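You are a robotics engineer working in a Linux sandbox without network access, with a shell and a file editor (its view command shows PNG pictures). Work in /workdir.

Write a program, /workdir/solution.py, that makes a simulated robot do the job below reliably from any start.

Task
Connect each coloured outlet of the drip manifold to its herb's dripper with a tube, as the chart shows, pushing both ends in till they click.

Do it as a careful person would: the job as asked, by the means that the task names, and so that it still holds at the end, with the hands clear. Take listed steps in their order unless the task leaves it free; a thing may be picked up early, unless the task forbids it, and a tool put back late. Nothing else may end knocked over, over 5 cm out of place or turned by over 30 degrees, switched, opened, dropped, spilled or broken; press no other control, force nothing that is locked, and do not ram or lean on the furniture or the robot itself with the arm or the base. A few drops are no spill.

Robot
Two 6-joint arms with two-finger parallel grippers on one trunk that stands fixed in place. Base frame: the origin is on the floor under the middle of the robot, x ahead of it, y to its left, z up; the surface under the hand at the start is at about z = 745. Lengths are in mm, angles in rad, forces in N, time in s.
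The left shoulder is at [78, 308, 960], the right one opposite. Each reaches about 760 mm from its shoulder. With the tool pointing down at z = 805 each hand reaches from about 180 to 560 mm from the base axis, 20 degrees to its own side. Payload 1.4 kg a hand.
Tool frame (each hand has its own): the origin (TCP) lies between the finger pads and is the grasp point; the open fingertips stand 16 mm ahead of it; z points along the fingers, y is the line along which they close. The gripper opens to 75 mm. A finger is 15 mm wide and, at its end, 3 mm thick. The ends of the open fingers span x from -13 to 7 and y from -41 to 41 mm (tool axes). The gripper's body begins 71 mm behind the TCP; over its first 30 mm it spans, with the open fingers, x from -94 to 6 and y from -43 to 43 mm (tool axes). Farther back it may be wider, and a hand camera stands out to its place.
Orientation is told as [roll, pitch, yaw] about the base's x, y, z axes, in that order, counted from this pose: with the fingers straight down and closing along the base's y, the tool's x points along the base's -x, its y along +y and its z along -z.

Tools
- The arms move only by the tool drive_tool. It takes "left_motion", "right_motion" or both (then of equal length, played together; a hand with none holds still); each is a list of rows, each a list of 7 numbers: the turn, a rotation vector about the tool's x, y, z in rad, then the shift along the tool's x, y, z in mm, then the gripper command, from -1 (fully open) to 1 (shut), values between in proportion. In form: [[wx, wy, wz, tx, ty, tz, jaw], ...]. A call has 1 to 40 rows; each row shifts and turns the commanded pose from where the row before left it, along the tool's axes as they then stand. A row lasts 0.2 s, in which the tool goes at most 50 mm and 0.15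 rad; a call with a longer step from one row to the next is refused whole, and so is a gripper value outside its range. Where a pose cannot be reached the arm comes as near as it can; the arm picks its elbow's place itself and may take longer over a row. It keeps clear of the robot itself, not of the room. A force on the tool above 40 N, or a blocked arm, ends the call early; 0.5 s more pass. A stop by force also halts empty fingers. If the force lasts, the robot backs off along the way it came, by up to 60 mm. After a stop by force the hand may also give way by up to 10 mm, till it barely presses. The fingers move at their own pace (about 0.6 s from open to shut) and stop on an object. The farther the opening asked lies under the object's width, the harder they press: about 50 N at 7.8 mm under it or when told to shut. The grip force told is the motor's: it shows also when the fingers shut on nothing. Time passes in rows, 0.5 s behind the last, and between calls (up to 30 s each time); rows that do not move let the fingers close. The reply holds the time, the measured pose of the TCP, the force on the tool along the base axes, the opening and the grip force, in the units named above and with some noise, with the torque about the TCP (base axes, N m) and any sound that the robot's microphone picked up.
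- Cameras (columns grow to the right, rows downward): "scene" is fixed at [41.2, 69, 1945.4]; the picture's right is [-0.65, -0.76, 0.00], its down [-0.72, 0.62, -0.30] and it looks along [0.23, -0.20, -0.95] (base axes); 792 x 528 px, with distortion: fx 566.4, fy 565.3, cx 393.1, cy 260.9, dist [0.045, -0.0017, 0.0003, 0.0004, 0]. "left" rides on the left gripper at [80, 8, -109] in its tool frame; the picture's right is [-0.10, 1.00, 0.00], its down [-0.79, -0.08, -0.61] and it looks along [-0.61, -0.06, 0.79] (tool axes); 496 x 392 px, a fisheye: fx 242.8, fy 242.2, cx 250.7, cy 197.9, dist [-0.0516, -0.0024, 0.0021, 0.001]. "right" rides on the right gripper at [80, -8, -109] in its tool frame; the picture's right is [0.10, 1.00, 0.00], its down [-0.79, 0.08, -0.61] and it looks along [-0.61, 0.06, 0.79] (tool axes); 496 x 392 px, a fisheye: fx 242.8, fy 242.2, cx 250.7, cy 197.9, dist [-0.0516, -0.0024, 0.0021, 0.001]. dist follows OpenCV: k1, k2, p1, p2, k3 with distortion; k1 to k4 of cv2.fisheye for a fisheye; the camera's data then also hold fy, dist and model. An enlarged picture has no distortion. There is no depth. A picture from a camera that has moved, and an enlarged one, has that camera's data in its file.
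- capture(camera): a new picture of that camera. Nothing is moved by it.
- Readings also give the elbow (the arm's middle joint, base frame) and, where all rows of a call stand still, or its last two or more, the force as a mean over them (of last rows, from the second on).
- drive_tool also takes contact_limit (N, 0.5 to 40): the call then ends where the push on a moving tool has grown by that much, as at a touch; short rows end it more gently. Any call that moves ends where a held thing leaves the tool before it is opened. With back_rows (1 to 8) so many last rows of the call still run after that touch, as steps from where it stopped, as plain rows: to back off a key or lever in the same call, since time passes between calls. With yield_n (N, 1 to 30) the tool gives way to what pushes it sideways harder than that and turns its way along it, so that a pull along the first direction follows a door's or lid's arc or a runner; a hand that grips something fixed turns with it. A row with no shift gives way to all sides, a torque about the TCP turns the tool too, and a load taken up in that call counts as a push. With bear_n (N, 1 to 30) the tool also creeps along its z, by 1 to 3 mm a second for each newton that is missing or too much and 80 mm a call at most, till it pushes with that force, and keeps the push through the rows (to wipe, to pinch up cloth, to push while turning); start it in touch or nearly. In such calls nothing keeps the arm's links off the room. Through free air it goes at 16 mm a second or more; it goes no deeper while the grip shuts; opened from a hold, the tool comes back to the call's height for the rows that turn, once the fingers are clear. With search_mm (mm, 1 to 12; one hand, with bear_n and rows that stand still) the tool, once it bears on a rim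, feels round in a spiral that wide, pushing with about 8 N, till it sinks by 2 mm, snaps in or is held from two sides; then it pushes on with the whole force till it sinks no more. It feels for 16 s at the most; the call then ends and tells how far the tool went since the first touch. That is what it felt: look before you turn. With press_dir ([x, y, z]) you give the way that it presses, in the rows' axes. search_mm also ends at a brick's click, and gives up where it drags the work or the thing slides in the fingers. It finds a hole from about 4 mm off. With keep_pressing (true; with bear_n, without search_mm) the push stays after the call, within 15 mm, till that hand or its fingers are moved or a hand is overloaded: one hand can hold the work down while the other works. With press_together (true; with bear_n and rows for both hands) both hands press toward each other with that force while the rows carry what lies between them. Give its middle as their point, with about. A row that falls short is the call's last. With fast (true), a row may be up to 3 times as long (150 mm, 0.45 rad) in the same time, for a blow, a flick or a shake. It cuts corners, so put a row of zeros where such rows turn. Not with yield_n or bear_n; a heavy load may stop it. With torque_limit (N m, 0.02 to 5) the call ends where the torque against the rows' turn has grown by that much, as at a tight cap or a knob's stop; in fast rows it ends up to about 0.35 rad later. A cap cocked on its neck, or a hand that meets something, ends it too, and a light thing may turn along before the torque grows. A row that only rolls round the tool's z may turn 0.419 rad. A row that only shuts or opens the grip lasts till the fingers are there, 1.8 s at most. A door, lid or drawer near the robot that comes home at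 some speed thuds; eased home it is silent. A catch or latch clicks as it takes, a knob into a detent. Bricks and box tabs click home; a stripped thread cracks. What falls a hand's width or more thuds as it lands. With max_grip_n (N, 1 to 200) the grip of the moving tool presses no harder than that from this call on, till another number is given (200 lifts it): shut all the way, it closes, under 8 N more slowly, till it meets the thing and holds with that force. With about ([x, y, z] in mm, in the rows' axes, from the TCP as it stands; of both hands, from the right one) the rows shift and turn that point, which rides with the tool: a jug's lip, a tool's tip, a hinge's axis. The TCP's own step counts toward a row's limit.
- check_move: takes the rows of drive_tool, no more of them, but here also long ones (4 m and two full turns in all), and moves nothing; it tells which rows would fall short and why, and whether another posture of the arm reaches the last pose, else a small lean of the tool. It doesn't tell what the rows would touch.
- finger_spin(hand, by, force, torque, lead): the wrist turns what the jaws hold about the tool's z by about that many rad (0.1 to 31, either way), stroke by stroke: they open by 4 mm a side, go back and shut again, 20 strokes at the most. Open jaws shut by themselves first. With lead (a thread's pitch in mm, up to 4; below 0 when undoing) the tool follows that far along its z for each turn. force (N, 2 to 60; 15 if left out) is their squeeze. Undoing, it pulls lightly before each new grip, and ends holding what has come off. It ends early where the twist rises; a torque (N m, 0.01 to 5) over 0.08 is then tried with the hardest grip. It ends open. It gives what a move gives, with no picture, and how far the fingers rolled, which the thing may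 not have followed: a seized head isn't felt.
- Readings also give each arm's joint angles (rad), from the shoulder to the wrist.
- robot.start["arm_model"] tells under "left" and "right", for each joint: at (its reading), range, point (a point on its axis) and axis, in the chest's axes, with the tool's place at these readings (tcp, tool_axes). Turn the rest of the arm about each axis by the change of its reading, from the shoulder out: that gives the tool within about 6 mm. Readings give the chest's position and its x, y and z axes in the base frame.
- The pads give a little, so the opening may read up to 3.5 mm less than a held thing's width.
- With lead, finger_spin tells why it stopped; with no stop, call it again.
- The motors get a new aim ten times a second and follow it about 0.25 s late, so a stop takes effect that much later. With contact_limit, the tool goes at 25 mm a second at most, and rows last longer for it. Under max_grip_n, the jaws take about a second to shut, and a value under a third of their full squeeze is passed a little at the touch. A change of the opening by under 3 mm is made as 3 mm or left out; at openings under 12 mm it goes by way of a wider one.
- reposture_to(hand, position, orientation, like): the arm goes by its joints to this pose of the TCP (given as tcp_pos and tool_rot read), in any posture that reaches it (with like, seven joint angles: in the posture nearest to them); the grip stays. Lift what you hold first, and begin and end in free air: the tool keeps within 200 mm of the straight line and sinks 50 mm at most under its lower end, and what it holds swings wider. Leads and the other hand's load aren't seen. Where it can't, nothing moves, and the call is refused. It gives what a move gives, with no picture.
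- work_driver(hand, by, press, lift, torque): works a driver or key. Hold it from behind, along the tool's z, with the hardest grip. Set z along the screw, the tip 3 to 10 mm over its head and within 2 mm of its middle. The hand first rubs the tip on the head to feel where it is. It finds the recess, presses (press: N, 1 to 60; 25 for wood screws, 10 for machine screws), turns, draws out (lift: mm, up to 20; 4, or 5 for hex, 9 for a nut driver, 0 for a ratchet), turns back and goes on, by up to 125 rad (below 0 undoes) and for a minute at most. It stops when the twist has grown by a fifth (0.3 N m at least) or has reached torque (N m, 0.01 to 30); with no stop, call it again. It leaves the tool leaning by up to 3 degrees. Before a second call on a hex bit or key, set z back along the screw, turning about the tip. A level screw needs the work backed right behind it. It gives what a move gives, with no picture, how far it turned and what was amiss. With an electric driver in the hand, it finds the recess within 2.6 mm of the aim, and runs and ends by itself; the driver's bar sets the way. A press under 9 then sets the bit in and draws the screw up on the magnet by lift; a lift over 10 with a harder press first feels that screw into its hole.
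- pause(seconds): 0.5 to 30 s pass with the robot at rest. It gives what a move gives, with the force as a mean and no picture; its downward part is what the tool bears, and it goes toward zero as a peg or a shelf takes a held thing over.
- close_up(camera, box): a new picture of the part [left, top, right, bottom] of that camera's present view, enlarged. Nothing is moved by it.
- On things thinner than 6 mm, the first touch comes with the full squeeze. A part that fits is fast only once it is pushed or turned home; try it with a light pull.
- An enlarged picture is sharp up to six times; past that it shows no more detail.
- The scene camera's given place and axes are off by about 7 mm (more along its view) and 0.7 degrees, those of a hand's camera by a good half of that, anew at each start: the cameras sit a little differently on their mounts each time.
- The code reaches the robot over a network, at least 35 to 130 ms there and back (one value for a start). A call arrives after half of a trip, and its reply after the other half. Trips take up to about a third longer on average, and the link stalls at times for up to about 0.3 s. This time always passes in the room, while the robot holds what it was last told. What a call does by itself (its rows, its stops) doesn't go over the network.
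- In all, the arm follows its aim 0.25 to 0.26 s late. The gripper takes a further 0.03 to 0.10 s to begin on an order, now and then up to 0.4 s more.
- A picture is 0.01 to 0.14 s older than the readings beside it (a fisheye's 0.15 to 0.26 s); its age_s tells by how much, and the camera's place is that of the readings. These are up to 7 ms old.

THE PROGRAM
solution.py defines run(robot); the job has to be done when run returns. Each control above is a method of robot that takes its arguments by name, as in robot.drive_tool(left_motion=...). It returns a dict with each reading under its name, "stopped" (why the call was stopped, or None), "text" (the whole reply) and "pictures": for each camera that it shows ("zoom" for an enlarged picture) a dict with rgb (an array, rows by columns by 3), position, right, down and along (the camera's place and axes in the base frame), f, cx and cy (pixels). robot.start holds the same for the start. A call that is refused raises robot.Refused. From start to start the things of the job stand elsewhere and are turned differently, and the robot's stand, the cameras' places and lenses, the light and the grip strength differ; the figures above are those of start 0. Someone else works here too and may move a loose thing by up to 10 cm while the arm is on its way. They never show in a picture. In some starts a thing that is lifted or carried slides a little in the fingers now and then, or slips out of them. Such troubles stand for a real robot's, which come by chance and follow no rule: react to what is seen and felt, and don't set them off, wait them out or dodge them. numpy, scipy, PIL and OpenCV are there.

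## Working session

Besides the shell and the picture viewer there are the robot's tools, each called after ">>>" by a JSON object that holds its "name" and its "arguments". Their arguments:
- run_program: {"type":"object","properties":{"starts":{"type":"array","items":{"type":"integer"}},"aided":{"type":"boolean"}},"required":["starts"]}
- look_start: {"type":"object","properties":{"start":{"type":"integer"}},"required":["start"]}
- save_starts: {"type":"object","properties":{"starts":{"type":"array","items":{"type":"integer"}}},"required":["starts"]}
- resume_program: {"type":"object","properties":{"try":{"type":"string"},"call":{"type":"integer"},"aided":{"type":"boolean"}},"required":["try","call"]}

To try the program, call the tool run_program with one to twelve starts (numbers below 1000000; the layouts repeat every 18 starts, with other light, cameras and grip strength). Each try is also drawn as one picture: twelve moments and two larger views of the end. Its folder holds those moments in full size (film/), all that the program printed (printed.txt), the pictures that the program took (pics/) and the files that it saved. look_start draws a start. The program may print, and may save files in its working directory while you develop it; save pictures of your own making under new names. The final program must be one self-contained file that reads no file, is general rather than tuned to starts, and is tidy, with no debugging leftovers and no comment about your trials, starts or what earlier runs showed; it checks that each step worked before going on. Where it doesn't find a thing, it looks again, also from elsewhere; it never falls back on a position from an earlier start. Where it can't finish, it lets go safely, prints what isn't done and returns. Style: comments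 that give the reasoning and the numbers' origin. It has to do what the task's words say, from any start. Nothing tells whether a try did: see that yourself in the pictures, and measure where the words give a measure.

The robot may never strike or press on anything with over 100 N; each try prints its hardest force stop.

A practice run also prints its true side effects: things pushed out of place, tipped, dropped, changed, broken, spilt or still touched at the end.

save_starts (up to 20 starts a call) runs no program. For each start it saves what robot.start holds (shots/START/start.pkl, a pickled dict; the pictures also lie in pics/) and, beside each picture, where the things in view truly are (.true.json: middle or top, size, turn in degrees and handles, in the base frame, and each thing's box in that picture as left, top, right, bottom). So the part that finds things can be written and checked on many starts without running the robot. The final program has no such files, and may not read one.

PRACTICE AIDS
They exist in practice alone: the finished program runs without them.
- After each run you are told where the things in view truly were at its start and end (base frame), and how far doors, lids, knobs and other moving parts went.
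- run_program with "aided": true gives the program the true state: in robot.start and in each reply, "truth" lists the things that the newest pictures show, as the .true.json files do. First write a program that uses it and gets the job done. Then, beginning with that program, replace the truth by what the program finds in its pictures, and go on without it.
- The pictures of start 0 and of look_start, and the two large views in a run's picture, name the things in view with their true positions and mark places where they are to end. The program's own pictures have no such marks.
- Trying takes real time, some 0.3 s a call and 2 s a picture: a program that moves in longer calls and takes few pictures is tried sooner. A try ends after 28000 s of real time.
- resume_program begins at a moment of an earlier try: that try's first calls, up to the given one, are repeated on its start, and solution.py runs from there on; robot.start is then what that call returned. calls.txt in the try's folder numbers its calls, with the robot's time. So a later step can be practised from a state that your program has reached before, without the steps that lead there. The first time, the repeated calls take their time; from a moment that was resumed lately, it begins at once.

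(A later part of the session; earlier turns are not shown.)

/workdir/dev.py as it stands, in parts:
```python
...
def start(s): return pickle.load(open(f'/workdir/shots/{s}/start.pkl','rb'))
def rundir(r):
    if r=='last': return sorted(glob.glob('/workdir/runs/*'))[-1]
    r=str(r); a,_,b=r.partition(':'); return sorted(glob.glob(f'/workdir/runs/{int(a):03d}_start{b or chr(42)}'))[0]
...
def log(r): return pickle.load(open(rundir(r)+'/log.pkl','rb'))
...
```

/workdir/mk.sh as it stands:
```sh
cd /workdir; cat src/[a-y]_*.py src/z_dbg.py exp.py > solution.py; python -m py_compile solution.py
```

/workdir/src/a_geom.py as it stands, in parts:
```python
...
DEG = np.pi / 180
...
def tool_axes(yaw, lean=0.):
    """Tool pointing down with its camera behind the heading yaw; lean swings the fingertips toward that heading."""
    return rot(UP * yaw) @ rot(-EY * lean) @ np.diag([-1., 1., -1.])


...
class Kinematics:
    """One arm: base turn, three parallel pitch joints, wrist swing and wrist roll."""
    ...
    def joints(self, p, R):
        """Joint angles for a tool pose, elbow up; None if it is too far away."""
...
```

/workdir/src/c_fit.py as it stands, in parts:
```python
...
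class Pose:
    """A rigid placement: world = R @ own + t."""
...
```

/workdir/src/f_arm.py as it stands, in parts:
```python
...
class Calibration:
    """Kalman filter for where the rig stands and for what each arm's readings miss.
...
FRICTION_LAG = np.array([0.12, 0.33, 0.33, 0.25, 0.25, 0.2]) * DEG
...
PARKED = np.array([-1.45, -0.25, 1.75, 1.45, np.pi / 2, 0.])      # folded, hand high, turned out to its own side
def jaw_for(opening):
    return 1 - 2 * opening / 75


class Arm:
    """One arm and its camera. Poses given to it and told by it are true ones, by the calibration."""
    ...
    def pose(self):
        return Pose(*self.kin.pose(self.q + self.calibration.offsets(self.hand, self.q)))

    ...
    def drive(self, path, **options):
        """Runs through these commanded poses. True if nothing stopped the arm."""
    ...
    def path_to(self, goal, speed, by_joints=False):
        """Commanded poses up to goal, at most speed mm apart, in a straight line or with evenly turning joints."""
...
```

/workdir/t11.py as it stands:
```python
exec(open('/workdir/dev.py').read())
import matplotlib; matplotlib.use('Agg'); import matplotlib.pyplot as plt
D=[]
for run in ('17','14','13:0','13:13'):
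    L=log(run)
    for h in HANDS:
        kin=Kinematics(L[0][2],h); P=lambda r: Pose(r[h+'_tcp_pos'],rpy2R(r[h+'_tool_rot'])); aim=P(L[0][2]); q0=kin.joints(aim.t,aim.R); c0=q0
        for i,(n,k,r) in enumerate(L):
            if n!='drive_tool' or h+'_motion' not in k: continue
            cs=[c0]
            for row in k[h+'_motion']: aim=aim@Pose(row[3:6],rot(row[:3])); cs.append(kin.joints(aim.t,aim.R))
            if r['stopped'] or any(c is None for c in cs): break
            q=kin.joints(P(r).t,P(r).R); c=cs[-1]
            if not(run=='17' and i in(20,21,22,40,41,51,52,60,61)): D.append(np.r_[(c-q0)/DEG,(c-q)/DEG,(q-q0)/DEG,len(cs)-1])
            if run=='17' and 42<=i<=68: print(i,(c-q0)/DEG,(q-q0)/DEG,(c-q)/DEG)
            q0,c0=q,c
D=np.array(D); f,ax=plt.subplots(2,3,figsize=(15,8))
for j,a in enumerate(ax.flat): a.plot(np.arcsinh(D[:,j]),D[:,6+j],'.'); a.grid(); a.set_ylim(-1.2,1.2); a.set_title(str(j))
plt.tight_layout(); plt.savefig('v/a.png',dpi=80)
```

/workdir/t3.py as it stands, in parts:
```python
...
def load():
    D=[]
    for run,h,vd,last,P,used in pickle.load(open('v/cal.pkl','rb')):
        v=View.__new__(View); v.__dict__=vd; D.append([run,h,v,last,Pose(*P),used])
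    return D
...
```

View /workdir/v/a.png

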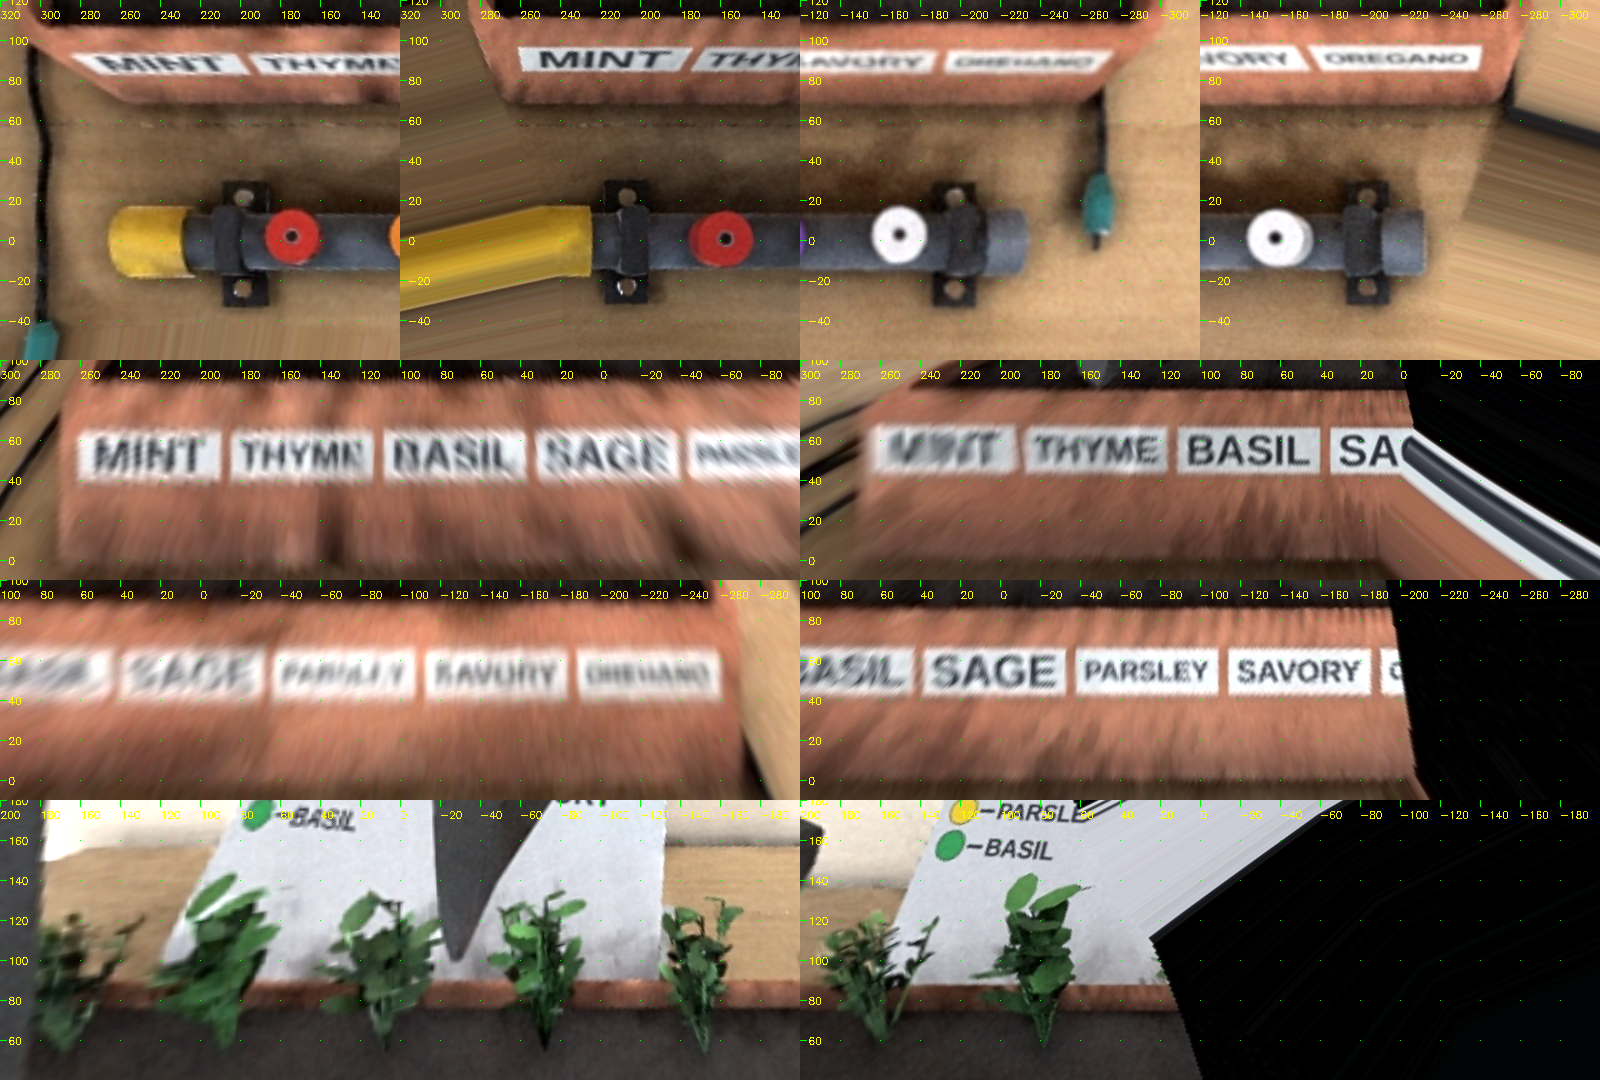

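```bash
cd /workdir; sed -i '/matplotlib/d; /^D=np.array/,$d' t11.py; cat >> t11.py <<'E'
D=np.array(D); B=[-200,-8,-2,-1,-.6,-.35,-.15,.15,.35,.6,1,2,8,200]
for lo,hi in zip(B,B[1:]):
    print(f'{lo:6}..{hi:5}',' | '.join((lambda x: f'{len(x):2} {x.mean():5.2f} {x.std():.2f}' if len(x) else ' '*13)(D[(D[:,j]>lo)&(D[:,j]<=hi),6+j]) for j in range(6)))
E
python t11.py
```

```text
42 [-0.29 -3.28 -0.53  1.18 -2.55 -2.16] [-0.2  -2.42 -1.02  1.64 -2.13 -1.64] [-0.08 -0.86  0.48 -0.46 -0.42 -0.52]
44 [-0.71 -0.94  1.64 -1.47  0.41 -0.73] [-0.51 -0.52  1.6  -1.54  0.08 -0.64] [-0.21 -0.42  0.05  0.07  0.33 -0.09]
45 [-0.33  0.24 -0.61  0.6   1.08  0.35] [-0.22  0.11 -0.61  0.67  0.46  0.3 ] [-0.11  0.13 -0.   -0.07  0.62  0.05]
46 [ 0.13  0.45  0.66 -0.57  0.91  0.19] [ 0.19  0.49  0.15 -0.03  0.13  0.04] [-0.06 -0.04  0.51 -0.54  0.78  0.14]
47 [-0.3   1.16  1.42 -2.73  0.95  0.24] [-0.21  0.91  0.65 -1.75  0.29  0.29] [-0.09  0.25  0.78 -0.98  0.66 -0.05]
48 [ 0.15  0.37  1.04 -1.42  0.16 -0.45] [ 0.2   0.06  0.21 -0.32  0.25  0.06] [-0.06  0.31  0.83 -1.1  -0.09 -0.51]
49 [-0.3   0.37  0.89 -1.21 -0.47 -0.77] [-0.29  0.17  0.74 -0.99 -0.12 -0.87] [-0.    0.21  0.15 -0.22 -0.35  0.1 ]
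50 [-0.    0.21  0.15 -0.22 -0.35  0.1 ] [ 0.13  0.26 -0.08  0.14 -0.04  0.16] [-0.13 -0.05  0.24 -0.36 -0.31 -0.05]
51 [ 1.89  0.46 -1.2   2.22 -0.69  2.87] [ 1.13  0.4  -1.09  2.54  0.6   2.38] [ 0.76  0.06 -0.12 -0.32 -1.29  0.49]
52 [ 0.76  0.06 -0.12 -0.32 -1.29  0.49] [ 0.05  0.05 -0.05  0.06  0.05  0.07] [ 0.7   0.01 -0.06 -0.38 -1.34  0.41]
53 [-0.26 -3.19  0.67  0.62 -2.23 -1.48] [-0.08 -2.32  0.11  1.09 -1.83 -0.87] [-0.18 -0.86  0.56 -0.46 -0.39 -0.61]
55 [-1.83  0.01  0.57 -2.48  0.6  -2.54] [-1.6  -0.02  0.29 -2.06  0.08 -2.16] [-0.23  0.03  0.28 -0.42  0.52 -0.38]
56 [-0.27  0.26 -0.38  0.08  1.44  0.02] [ 0.07  0.36 -0.76  0.55  0.86  0.16] [-0.34 -0.09  0.38 -0.47  0.58 -0.14]
57 [-0.45 -0.75  1.04 -0.97  0.63 -0.06] [-0.26 -0.03  0.09 -0.1   0.14  0.12] [-0.19 -0.73  0.95 -0.87  0.49 -0.19]
58 [ 0.05  1.05  2.22 -3.1  -0.01 -0.24] [ 0.12  1.14  1.33 -2.11 -0.11  0.09] [-0.08 -0.09  0.89 -0.99  0.11 -0.33]
59 [-0.08 -0.09  0.89 -0.99  0.11 -0.33] [ 0.04 -0.04  0.42 -0.35 -0.    0.05] [-0.12 -0.05  0.47 -0.64  0.11 -0.38]
60 [ 2.3   0.63 -1.19  2.05 -0.04  2.77] [ 1.68  0.69 -1.26  2.35  0.83  2.65] [ 0.63 -0.06  0.07 -0.3  -0.87  0.12]
61 [ 0.63 -0.06  0.07 -0.3  -0.87  0.12] [ 0.01  0.02 -0.03 -0.04  0.02  0.07] [ 0.62 -0.08  0.1  -0.26 -0.88  0.05]
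62 [-0.38 -3.02 -0.55  1.46 -1.74 -1.99] [-0.31 -2.04 -1.02  1.77 -1.52 -1.61] [-0.07 -0.98  0.47 -0.32 -0.22 -0.37]
64 [ 7.16  5.93 -2.96  6.57 10.15 11.97] [ 7.15  5.78 -2.91  6.37  9.75 11.79] [ 0.    0.15 -0.05  0.2   0.4   0.19]
65 [-0.18 -0.69  0.88  0.15  0.55  0.18] [-0.25  0.02  0.27  0.64  0.02  0.39] [ 0.07 -0.71  0.61 -0.49  0.53 -0.21]
66 [ 0.31 -0.91  0.62 -1.18  0.67 -0.61] [ 0.07 -0.25  0.14 -0.71  0.08 -0.3 ] [ 0.24 -0.66  0.48 -0.47  0.59 -0.31]
68 [ 0.58  0.22  0.79 -0.75  0.63  0.63] [ 0.45  0.21  0.41 -0.52  0.1   0.57] [ 0.13  0.01  0.38 -0.23  0.53  0.07]
  -200..   -8 28 -0.10 0.25 | 27 -0.21 0.28 | 86 -1.10 4.06 | 82 -0.02 0.40 | 28 -0.28 0.19 | 36 -0.17 0.24
    -8..   -2 10 -0.17 0.10 | 39 -0.25 0.37 | 18 -2.93 2.62 | 22  0.01 0.72 | 15 -0.82 0.88 | 16 -1.35 1.11
    -2..   -1  6 -0.06 0.34 | 21 -0.33 0.31 |  1 -0.24 0.00 |  5 -0.41 0.39 |  6 -1.23 0.80 |  5 -1.14 0.91
    -1.. -0.6  1 -0.21 0.00 | 12 -0.57 0.15 |  1 -0.00 0.00 |  5 -0.37 0.33 |  2 -0.30 0.20 |  5 -0.16 0.23
  -0.6..-0.35  9 -0.20 0.15 |  6 -0.28 0.20 |  5  0.35 0.12 |  2 -0.45 0.09 | 14 -0.35 0.05 |  9 -0.32 0.12
 -0.35..-0.15 37 -0.14 0.13 |  2 -0.12 0.03 |               |  1 -0.36 0.00 | 34 -0.24 0.23 | 26 -0.18 0.14
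 -0.15.. 0.15 61 -0.01 0.15 |  6  0.04 0.06 |  1  0.03 0.00 |  3 -0.26 0.31 | 39  0.04 0.12 | 53  0.02 0.16
  0.15.. 0.35 16  0.11 0.11 |  6  0.07 0.16 |  1  0.24 0.00 |  4 -0.06 0.26 | 30  0.21 0.10 | 26  0.10 0.12
  0.35..  0.6  6  0.22 0.38 | 11  0.27 0.17 |  3  0.10 0.29 |  1 -0.07 0.00 | 10  0.15 0.20 |  7  0.38 0.31
   0.6..    1  6  0.69 0.24 |  7  0.58 0.24 | 11  0.42 0.12 |  3  1.02 1.66 | 10  0.56 0.12 |  8  0.40 0.46
     1..    2  4  0.27 0.11 | 15  0.26 0.31 |  6  0.50 0.37 |  5 -0.07 0.32 |  8  0.44 0.15 |  1  0.54 0.00
     2..    8  9  0.06 0.14 | 45  0.41 0.51 | 11  0.13 0.63 | 18  1.47 1.52 |  7  0.22 0.20 |  1 -0.08 0.00
     8..  200 39  5.42 8.15 | 35  4.59 6.54 | 88  0.12 0.36 | 81  0.60 1.98 | 29  1.99 6.67 | 39  4.61 19.67
```

```bash
cd /workdir; cat > exp.py <<'E'
def run(robot):
    a=Arm(robot,'right'); b=Arm(robot,'left'); cal=Calibration(Pose([300,0,745])); a.calibration=b.calibration=cal
    b.drive(b.path_to(Pose(*b.kin.pose(PARKED)),45,True)); a.jaw=jaw_for(14)
    rng=np.random.default_rng(0); out=[]
    def go(qs,tag):
        a.drive([Pose(*a.kin.pose(q)) for q in qs]); out.append((tag,np.array(qs),a.q.copy(),a.reply['time']))
    for P in (Pose([330,-250,930],tool_axes(0,20*DEG)),Pose([450,-100,930],tool_axes(110*DEG,25*DEG))):
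        a.drive(a.path_to(P,45,True)); q0=a.kin.joints(P.t,P.R); go([q0],'start')
        for k in range(24):
            q=q0+rng.normal(size=6)*DEG*(0.6 if k%2 else 1.5); go([q,q],'step')
            if k%2==0: go([q],'rest')
        for k in range(8):
            q=q0+rng.normal(size=6)*DEG*1.5; s=np.array([.5,1,1,1,1,1])*DEG
            go([q+s*x for x in (1.2,-1.1,1.,-.9,.8,-.7,.6,-.5,.4,-.3,0)],'dither')
        for k in range(8):
            q=q0+rng.normal(size=6)*DEG*1.5; s=np.array([.5,1,1,1,1,1])*DEG
            go([q+s*x for x in (1.,1.,-.85,-.85,.7,.7,-.55,-.55,.4,.4,-.25,-.25,0)],'dither2')
    pickle.dump(out,open('probe.pkl','wb'))
E
sh mk.sh
```

```text
(no output)
```

>>> {"name": "run_program", "arguments": {"starts": [3]}}

```text
start 3: the program crashed; ended at 47 s after 43 calls; force stops 0; side effects: none; picture: runs/021_start3/film.png
truly, at the start (base frame, mm): drip tube middle [464.0, 119.0, 749.0]; tube connector middle [304.0, 117.0, 752.0], turned -89.0 degrees; tube connector middle [624.0, 120.0, 752.0], turned -89.0 degrees; drip tube middle [438.0, -507.0, 751.0]; tube connector middle [278.0, -500.0, 752.0], turned -92.0 degrees; tube connector middle [597.0, -499.0, 752.0], turned -86.0 degrees; drip tube middle [458.0, 157.0, 749.0]; tube connector middle [298.0, 158.0, 752.0], turned -90.0 degrees; tube connector middle [618.0, 157.0, 752.0], turned -90.0 degrees; drip tube middle [509.0, -544.0, 749.0]; tube connector middle [353.0, -578.0, 752.0], turned -78.0 degrees; tube connector middle [666.0, -511.0, 752.0], turned -78.0 degrees; drip tube middle [418.0, 202.0, 749.0]; tube connector middle [258.0, 196.0, 752.0], turned -88.0 degrees; tube connector middle [578.0, 207.0, 752.0], turned -88.0 degrees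; drip tube middle [429.0, -624.0, 749.0]
truly, at the end (base frame, mm): drip tube middle [464.0, 119.0, 749.0]; tube connector middle [304.0, 117.0, 752.0], turned -89.0 degrees; tube connector middle [624.0, 120.0, 752.0], turned -89.0 degrees; drip tube middle [438.0, -507.0, 751.0]; tube connector middle [278.0, -500.0, 752.0], turned -92.0 degrees; tube connector middle [597.0, -499.0, 752.0], turned -86.0 degrees; drip tube middle [458.0, 157.0, 749.0]; tube connector middle [298.0, 158.0, 752.0], turned -90.0 degrees; tube connector middle [618.0, 157.0, 752.0], turned -90.0 degrees; drip tube middle [509.0, -544.0, 749.0]; tube connector middle [353.0, -578.0, 752.0], turned -78.0 degrees; tube connector middle [666.0, -511.0, 752.0], turned -78.0 degrees; drip tube middle [418.0, 202.0, 749.0]; tube connector middle [258.0, 196.0, 752.0], turned -88.0 degrees; tube connector middle [578.0, 207.0, 752.0], turned -88.0 degrees; drip tube middle [429.0, -624.0, 749.0]
Traceback (most recent call last):
  File "solution.py", line 888, in run
    go([q+s*x for x in (1.2,-1.1,1.,-.9,.8,-.7,.6,-.5,.4,-.3,0)],'dither')
    ~~^^^^^^^^^^^^^^^^^^^^^^^^^^^^^^^^^^^^^^^^^^^^^^^^^^^^^^^^^^^^^^^^^^^^
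  File "solution.py", line 880, in go
    a.drive([Pose(*a.kin.pose(q)) for q in qs]); out.append((tag,np.array(qs),a.q.copy(),a.reply['time']))
    ~~~~~~~^^^^^^^^^^^^^^^^^^^^^^^^^^^^^^^^^^^^
  File "solution.py", line 747, in drive
    reply = self.robot.drive_tool(**{self.hand + '_motion': self.rows(part)}, **options)
Refused: row 1 steps farther than a row can; nothing moved
```

```bash
cd /workdir; cat > t12.py <<'E'
exec(open('/workdir/dev.py').read())
O=pickle.load(open(rundir('last')+'/probe.pkl','rb')); S={}
part=-1
for (t0,c0,q0,_),(t,c,q,_) in zip([O[0]]+O,O):
    if t=='start': part+=1; continue
    S.setdefault((part,t),[]).append(np.r_[(q-q0)/DEG,(c[-1]-q)/DEG,(c[-1]-q0)/DEG])
for k,v in S.items():
    v=np.array(v); print(k)
    if k[1]=='step':
        for j in range(6):
            o=np.argsort(v[:,12+j]); print('  j',j+1,' '.join(f'{a:.1f}:{b:.2f}' for a,b in zip(v[o,12+j][::2],v[o,6+j][::2])))
    elif k[1]=='rest': print('  moved rms',np.sqrt((v[:,:6]**2).mean(0)))
    else: print('  mean',v[:,6:12].mean(0),'sd',v[:,6:12].std(0))
E
python t12.py
```

```text
Traceback (most recent call last):
  File "/workdir/t12.py", line 2, in <module>
    O=pickle.load(open(rundir('last')+'/probe.pkl','rb')); S={}
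                  ~~~~^^^^^^^^^^^^^^^^^^^^^^^^^^^^^^^^^^
FileNotFoundError: [Errno 2] No such file or directory: '/workdir/runs/021_start3/probe.pkl'
```

```bash
cd /workdir; sed -i 's/        a.drive(\[Pose(\*a.kin.pose(q)) for q in qs\]);/        qs=[(qs[0]+a.kin.joints(a.aim.t,a.aim.R))\/2]+list(qs) if tag!="rest" else qs\n        a.drive([Pose(*a.kin.pose(q)) for q in qs]);/; s/DEG\*1.5; s=/DEG*1.; s=/; s/else 1.5)/else 1.2)/' exp.py; sh mk.sh
```

```text
(no output)
```

>>> {"name": "run_program", "arguments": {"starts": [3]}}

```text
start 3: the program ran to its end; ended at 188 s after 109 calls; force stops 0; side effects: none; picture: runs/022_start3/film.png
truly, at the start (base frame, mm): drip tube middle [464.0, 119.0, 749.0]; tube connector middle [304.0, 117.0, 752.0], turned -89.0 degrees; tube connector middle [624.0, 120.0, 752.0], turned -89.0 degrees; drip tube middle [438.0, -507.0, 751.0]; tube connector middle [278.0, -500.0, 752.0], turned -92.0 degrees; tube connector middle [597.0, -499.0, 752.0], turned -86.0 degrees; drip tube middle [458.0, 157.0, 749.0]; tube connector middle [298.0, 158.0, 752.0], turned -90.0 degrees; tube connector middle [618.0, 157.0, 752.0], turned -90.0 degrees; drip tube middle [509.0, -544.0, 749.0]; tube connector middle [353.0, -578.0, 752.0], turned -78.0 degrees; tube connector middle [666.0, -511.0, 752.0], turned -78.0 degrees; drip tube middle [418.0, 202.0, 749.0]; tube connector middle [258.0, 196.0, 752.0], turned -88.0 degrees; tube connector middle [578.0, 207.0, 752.0], turned -88.0 degrees; drip tube middle [429.0, -624.0, 749.0]
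truly, at the end (base frame, mm): drip tube middle [464.0, 119.0, 749.0]; tube connector middle [304.0, 117.0, 752.0], turned -89.0 degrees; tube connector middle [624.0, 120.0, 752.0], turned -89.0 degrees; drip tube middle [438.0, -507.0, 751.0]; tube connector middle [278.0, -500.0, 752.0], turned -92.0 degrees; tube connector middle [597.0, -499.0, 752.0], turned -86.0 degrees; drip tube middle [458.0, 157.0, 749.0]; tube connector middle [298.0, 158.0, 752.0], turned -90.0 degrees; tube connector middle [618.0, 157.0, 752.0], turned -90.0 degrees; drip tube middle [509.0, -544.0, 749.0]; tube connector middle [353.0, -578.0, 752.0], turned -78.0 degrees; tube connector middle [666.0, -511.0, 752.0], turned -78.0 degrees; drip tube middle [418.0, 202.0, 749.0]; tube connector middle [258.0, 196.0, 752.0], turned -88.0 degrees; tube connector middle [578.0, 207.0, 752.0], turned -88.0 degrees; drip tube middle [429.0, -624.0, 749.0]
```

```bash
cd /workdir; python t12.py
```

```text
(0, 'step')
  j 1 -3.4:-0.30 -2.5:0.23 -1.5:0.24 -1.3:0.04 -0.4:-0.13 0.4:0.13 0.5:0.10 0.7:0.34 0.9:0.20 1.5:0.12 1.5:0.54 2.7:0.07
  j 2 -1.7:-0.31 -1.3:-0.31 -1.0:0.01 -0.9:-0.43 -0.5:-0.38 -0.5:-0.12 -0.2:-0.02 -0.1:-0.04 0.5:0.01 1.1:-0.12 1.2:0.34 1.7:0.01
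  j 3 -2.0:-0.14 -1.4:-0.19 -1.0:0.06 -0.8:-0.19 -0.6:-0.25 -0.2:-0.18 0.0:0.14 0.2:0.16 0.6:0.15 1.4:0.29 1.6:0.07 1.9:0.27
  j 4 -2.4:-0.36 -1.8:-0.31 -1.6:-0.27 -1.0:-0.43 -0.8:-0.27 -0.5:-0.10 -0.1:-0.05 0.3:-0.25 0.7:-0.01 1.3:0.19 1.6:0.28 1.9:-0.00
  j 5 -1.4:-0.21 -0.8:-0.27 -0.7:0.15 -0.6:0.14 -0.3:0.10 -0.1:0.08 -0.0:0.03 0.2:0.03 0.4:0.12 0.7:0.19 1.2:0.28 2.2:0.20
  j 6 -1.7:-0.22 -1.3:0.13 -0.8:-0.05 -0.6:-0.16 -0.4:-0.07 -0.2:-0.25 0.0:0.00 0.3:-0.01 0.5:-0.04 0.9:0.35 0.9:0.18 1.6:0.37
(0, 'rest')
  moved rms [0.01 0.04 0.04 0.04 0.01 0.01]
(0, 'dither')
  mean [ 0.07 -0.03  0.17 -0.13  0.12  0.04] sd [0.18 0.11 0.14 0.17 0.1  0.14]
(0, 'dither2')
  mean [ 0.06 -0.05  0.09  0.08  0.08  0.04] sd [0.14 0.13 0.17 0.14 0.13 0.13]
(1, 'step')
  j 1 -2.7:0.07 -1.7:-0.10 -1.5:-0.19 -1.0:-0.18 -0.7:-0.09 -0.3:-0.02 0.1:0.00 0.4:0.07 1.3:0.17 1.3:0.20 1.6:0.22 1.8:0.25
  j 2 -2.4:-0.90 -2.1:-0.43 -1.2:-0.39 -1.0:-0.25 -0.5:-0.48 -0.5:-0.35 -0.3:-0.25 0.1:0.06 1.1:0.81 1.2:0.22 1.4:0.27 1.9:0.36
  j 3 -2.4:-0.11 -1.2:0.36 -1.0:0.43 -0.6:0.01 -0.3:0.35 0.1:0.50 0.5:0.36 0.7:0.27 1.0:0.40 1.3:-0.33 1.5:0.48 1.5:0.46
  j 4 -4.5:0.31 -2.3:-0.20 -1.6:-0.22 -1.4:-0.48 -1.0:-0.41 -0.7:-0.21 -0.4:0.26 -0.3:-0.59 0.1:-0.15 1.1:0.41 1.9:0.08 3.7:0.04
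  j 5 -1.6:-0.07 -1.2:-0.39 -1.1:-0.15 -1.0:-0.23 -0.7:0.01 -0.1:-0.10 0.1:0.02 0.7:0.42 0.9:0.43 1.1:0.46 1.4:0.50 1.5:0.46
  j 6 -1.8:0.19 -1.1:-0.35 -0.7:-0.20 -0.5:-0.05 -0.4:-0.11 -0.3:-0.35 -0.3:-0.08 -0.1:-0.12 0.1:0.09 0.6:-0.02 1.0:0.15 1.5:-0.02
(1, 'rest')
  moved rms [0.02 0.05 0.08 0.07 0.02 0.06]
(1, 'dither')
  mean [-0.01 -0.08 -0.05  0.23  0.11 -0.05] sd [0.09 0.2  0.37 0.24 0.1  0.14]
(1, 'dither2')
  mean [-0.04  0.04 -0.14  0.38  0.13  0.01] sd [0.13 0.19 0.36 0.25 0.09 0.16]
```

```bash
cd /workdir; cat > t12.py <<'E'
exec(open('/workdir/dev.py').read())
O=pickle.load(open(rundir('22')+'/probe.pkl','rb')); S={}; kin=Kinematics(start(3),'right')
part=-1; tip=lambda q: Pose(*kin.pose(q))([8,0,31])
for (t0,c0,q0,_),(t,c,q,_) in zip([O[0]]+O,O):
    if t=='start': part+=1; continue
    S.setdefault((part,t),[]).append((q0,c[-1],q))
for k,v in S.items():
    if k[1]=='rest': continue
    e=np.array([tip(q)-tip(c) for q0,c,q in v]); print(k,'raw mean',e.mean(0),'sd',e.std(0))
    if k[1]=='step':
        for f in (0.5,0.75,1,1.3):
            e=np.array([tip(q)-tip(c-np.clip(c-q0,-f*FRICTION_LAG,f*FRICTION_LAG)) for q0,c,q in v]); print('    model',f,e.mean(0),e.std(0))
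    else: print(e.T)
E
python t12.py
```

```text
(0, 'step') raw mean [-0.3  -0.4  -0.26] sd [1.62 1.   1.26]
    model 0.5 [-0.23 -0.31 -0.06] [0.82 0.75 0.78]
    model 0.75 [-0.2  -0.29  0.02] [0.75 0.71 0.79]
    model 1 [-0.16 -0.26  0.09] [1.   0.72 1.  ]
    model 1.3 [-0.12 -0.21  0.2 ] [1.53 0.8  1.4 ]
(0, 'dither') raw mean [0.31 0.09 0.61] sd [0.49 0.75 0.87]
[[ 0.04 -0.73  0.54  0.65  0.24  0.27  1.04  0.43]
 [-0.34  0.24 -0.12  1.05 -1.38 -0.3   0.92  0.63]
 [-0.04  0.28 -0.33  2.7   1.05  0.34  0.45  0.42]]
(0, 'dither2') raw mean [0.77 0.09 0.24] sd [0.71 0.55 0.51]
[[ 2.16  0.71 -0.07  0.68  0.83  1.26 -0.27  0.84]
 [ 0.19 -0.55  0.14  0.11  1.12 -0.84  0.16  0.42]
 [ 1.08 -0.45 -0.19  0.58 -0.01 -0.28  0.56  0.63]]
(1, 'step') raw mean [0.01 0.36 0.24] sd [1.06 1.08 2.55]
    model 0.5 [0.13 0.4  0.33] [0.86 0.83 1.89]
    model 0.75 [0.21 0.43 0.38] [1.   0.75 1.72]
    model 1 [0.27 0.44 0.41] [1.24 0.73 1.71]
    model 1.3 [0.33 0.44 0.44] [1.59 0.81 1.75]
(1, 'dither') raw mean [ 0.5   0.67 -0.73] sd [0.4  0.74 1.06]
[[ 1.39 -0.12  0.45  0.23  0.45  0.67  0.56  0.37]
 [ 1.68 -0.22  1.18  1.04  1.17 -0.64  0.24  0.94]
 [ 0.9  -0.83 -0.8  -1.72 -2.83 -0.26 -0.   -0.34]]
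(1, 'dither2') raw mean [ 0.76  1.18 -0.26] sd [0.81 1.02 0.7 ]
[[-0.6   1.05  0.36  0.04  1.13  0.71  2.28  1.12]
 [ 1.43  1.58  2.27  2.02  1.16 -1.01  1.77  0.2 ]
 [-1.21 -0.34 -0.11 -0.84 -0.07 -0.79  0.06  1.22]]
```

```bash
cd /workdir; python - <<'E'
exec(open('/workdir/dev.py').read())
import re
seen={}
for f in sorted(glob.glob('runs/*/log.pkl')):
    try: L=pickle.load(open(f,'rb'))
    except Exception as e: continue
    for x in L:
        if len(x)!=3 or x[0]!='drive_tool': continue
        for line in x[2]['text'].split('\n'):
            if re.match(r'(left|right)_|time|chest|(left|right) joints allow',line): continue
            key=re.sub(r'-?[\d.]+','N',line).replace('left','H').replace('right','H')
            if key not in seen: seen[key]=1; print(f[5:8],line[:330],'|| stopped=',bool(x[2]['stopped']))
E
```

```text
003 stopped in row 2 (left hand): the force on the tool changed by as much as was asked; the commanded pose now lies on the row's line, as far along as the tool got || stopped= True
004 left hand out of reach, approached as far as the arm can: row 5 (row 5: joint 4 at its end (1 is at the shoulder); short by 10.0 mm and 0.0 rad) || stopped= False
005 the left tool went since the first touch: [-4.2, 2.2, -6.5] || stopped= True
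005 stopped in row 10 (left hand): it sank and bears again, or is held from two sides; the commanded pose is now the measured one || stopped= True
006 stops so far: 1, the hardest at 43 N || stopped= True
006 stopped in row 2 (left hand): the force on the tool passed its limit at 43 N (the readings are from after the stop); the commanded pose is now the measured one || stopped= True
007 left hand out of reach, approached as far as the arm can: row 1 (row 1: the arm would meet the robot's body; short by 4.0 mm and 0.017 rad) || stopped= False
013 left hand out of reach, approached as far as the arm can: row 5 (row 5: the arm would meet the other arm; short by 3.0 mm and 0.0 rad) || stopped= False
019 heard: snap || stopped= False
```

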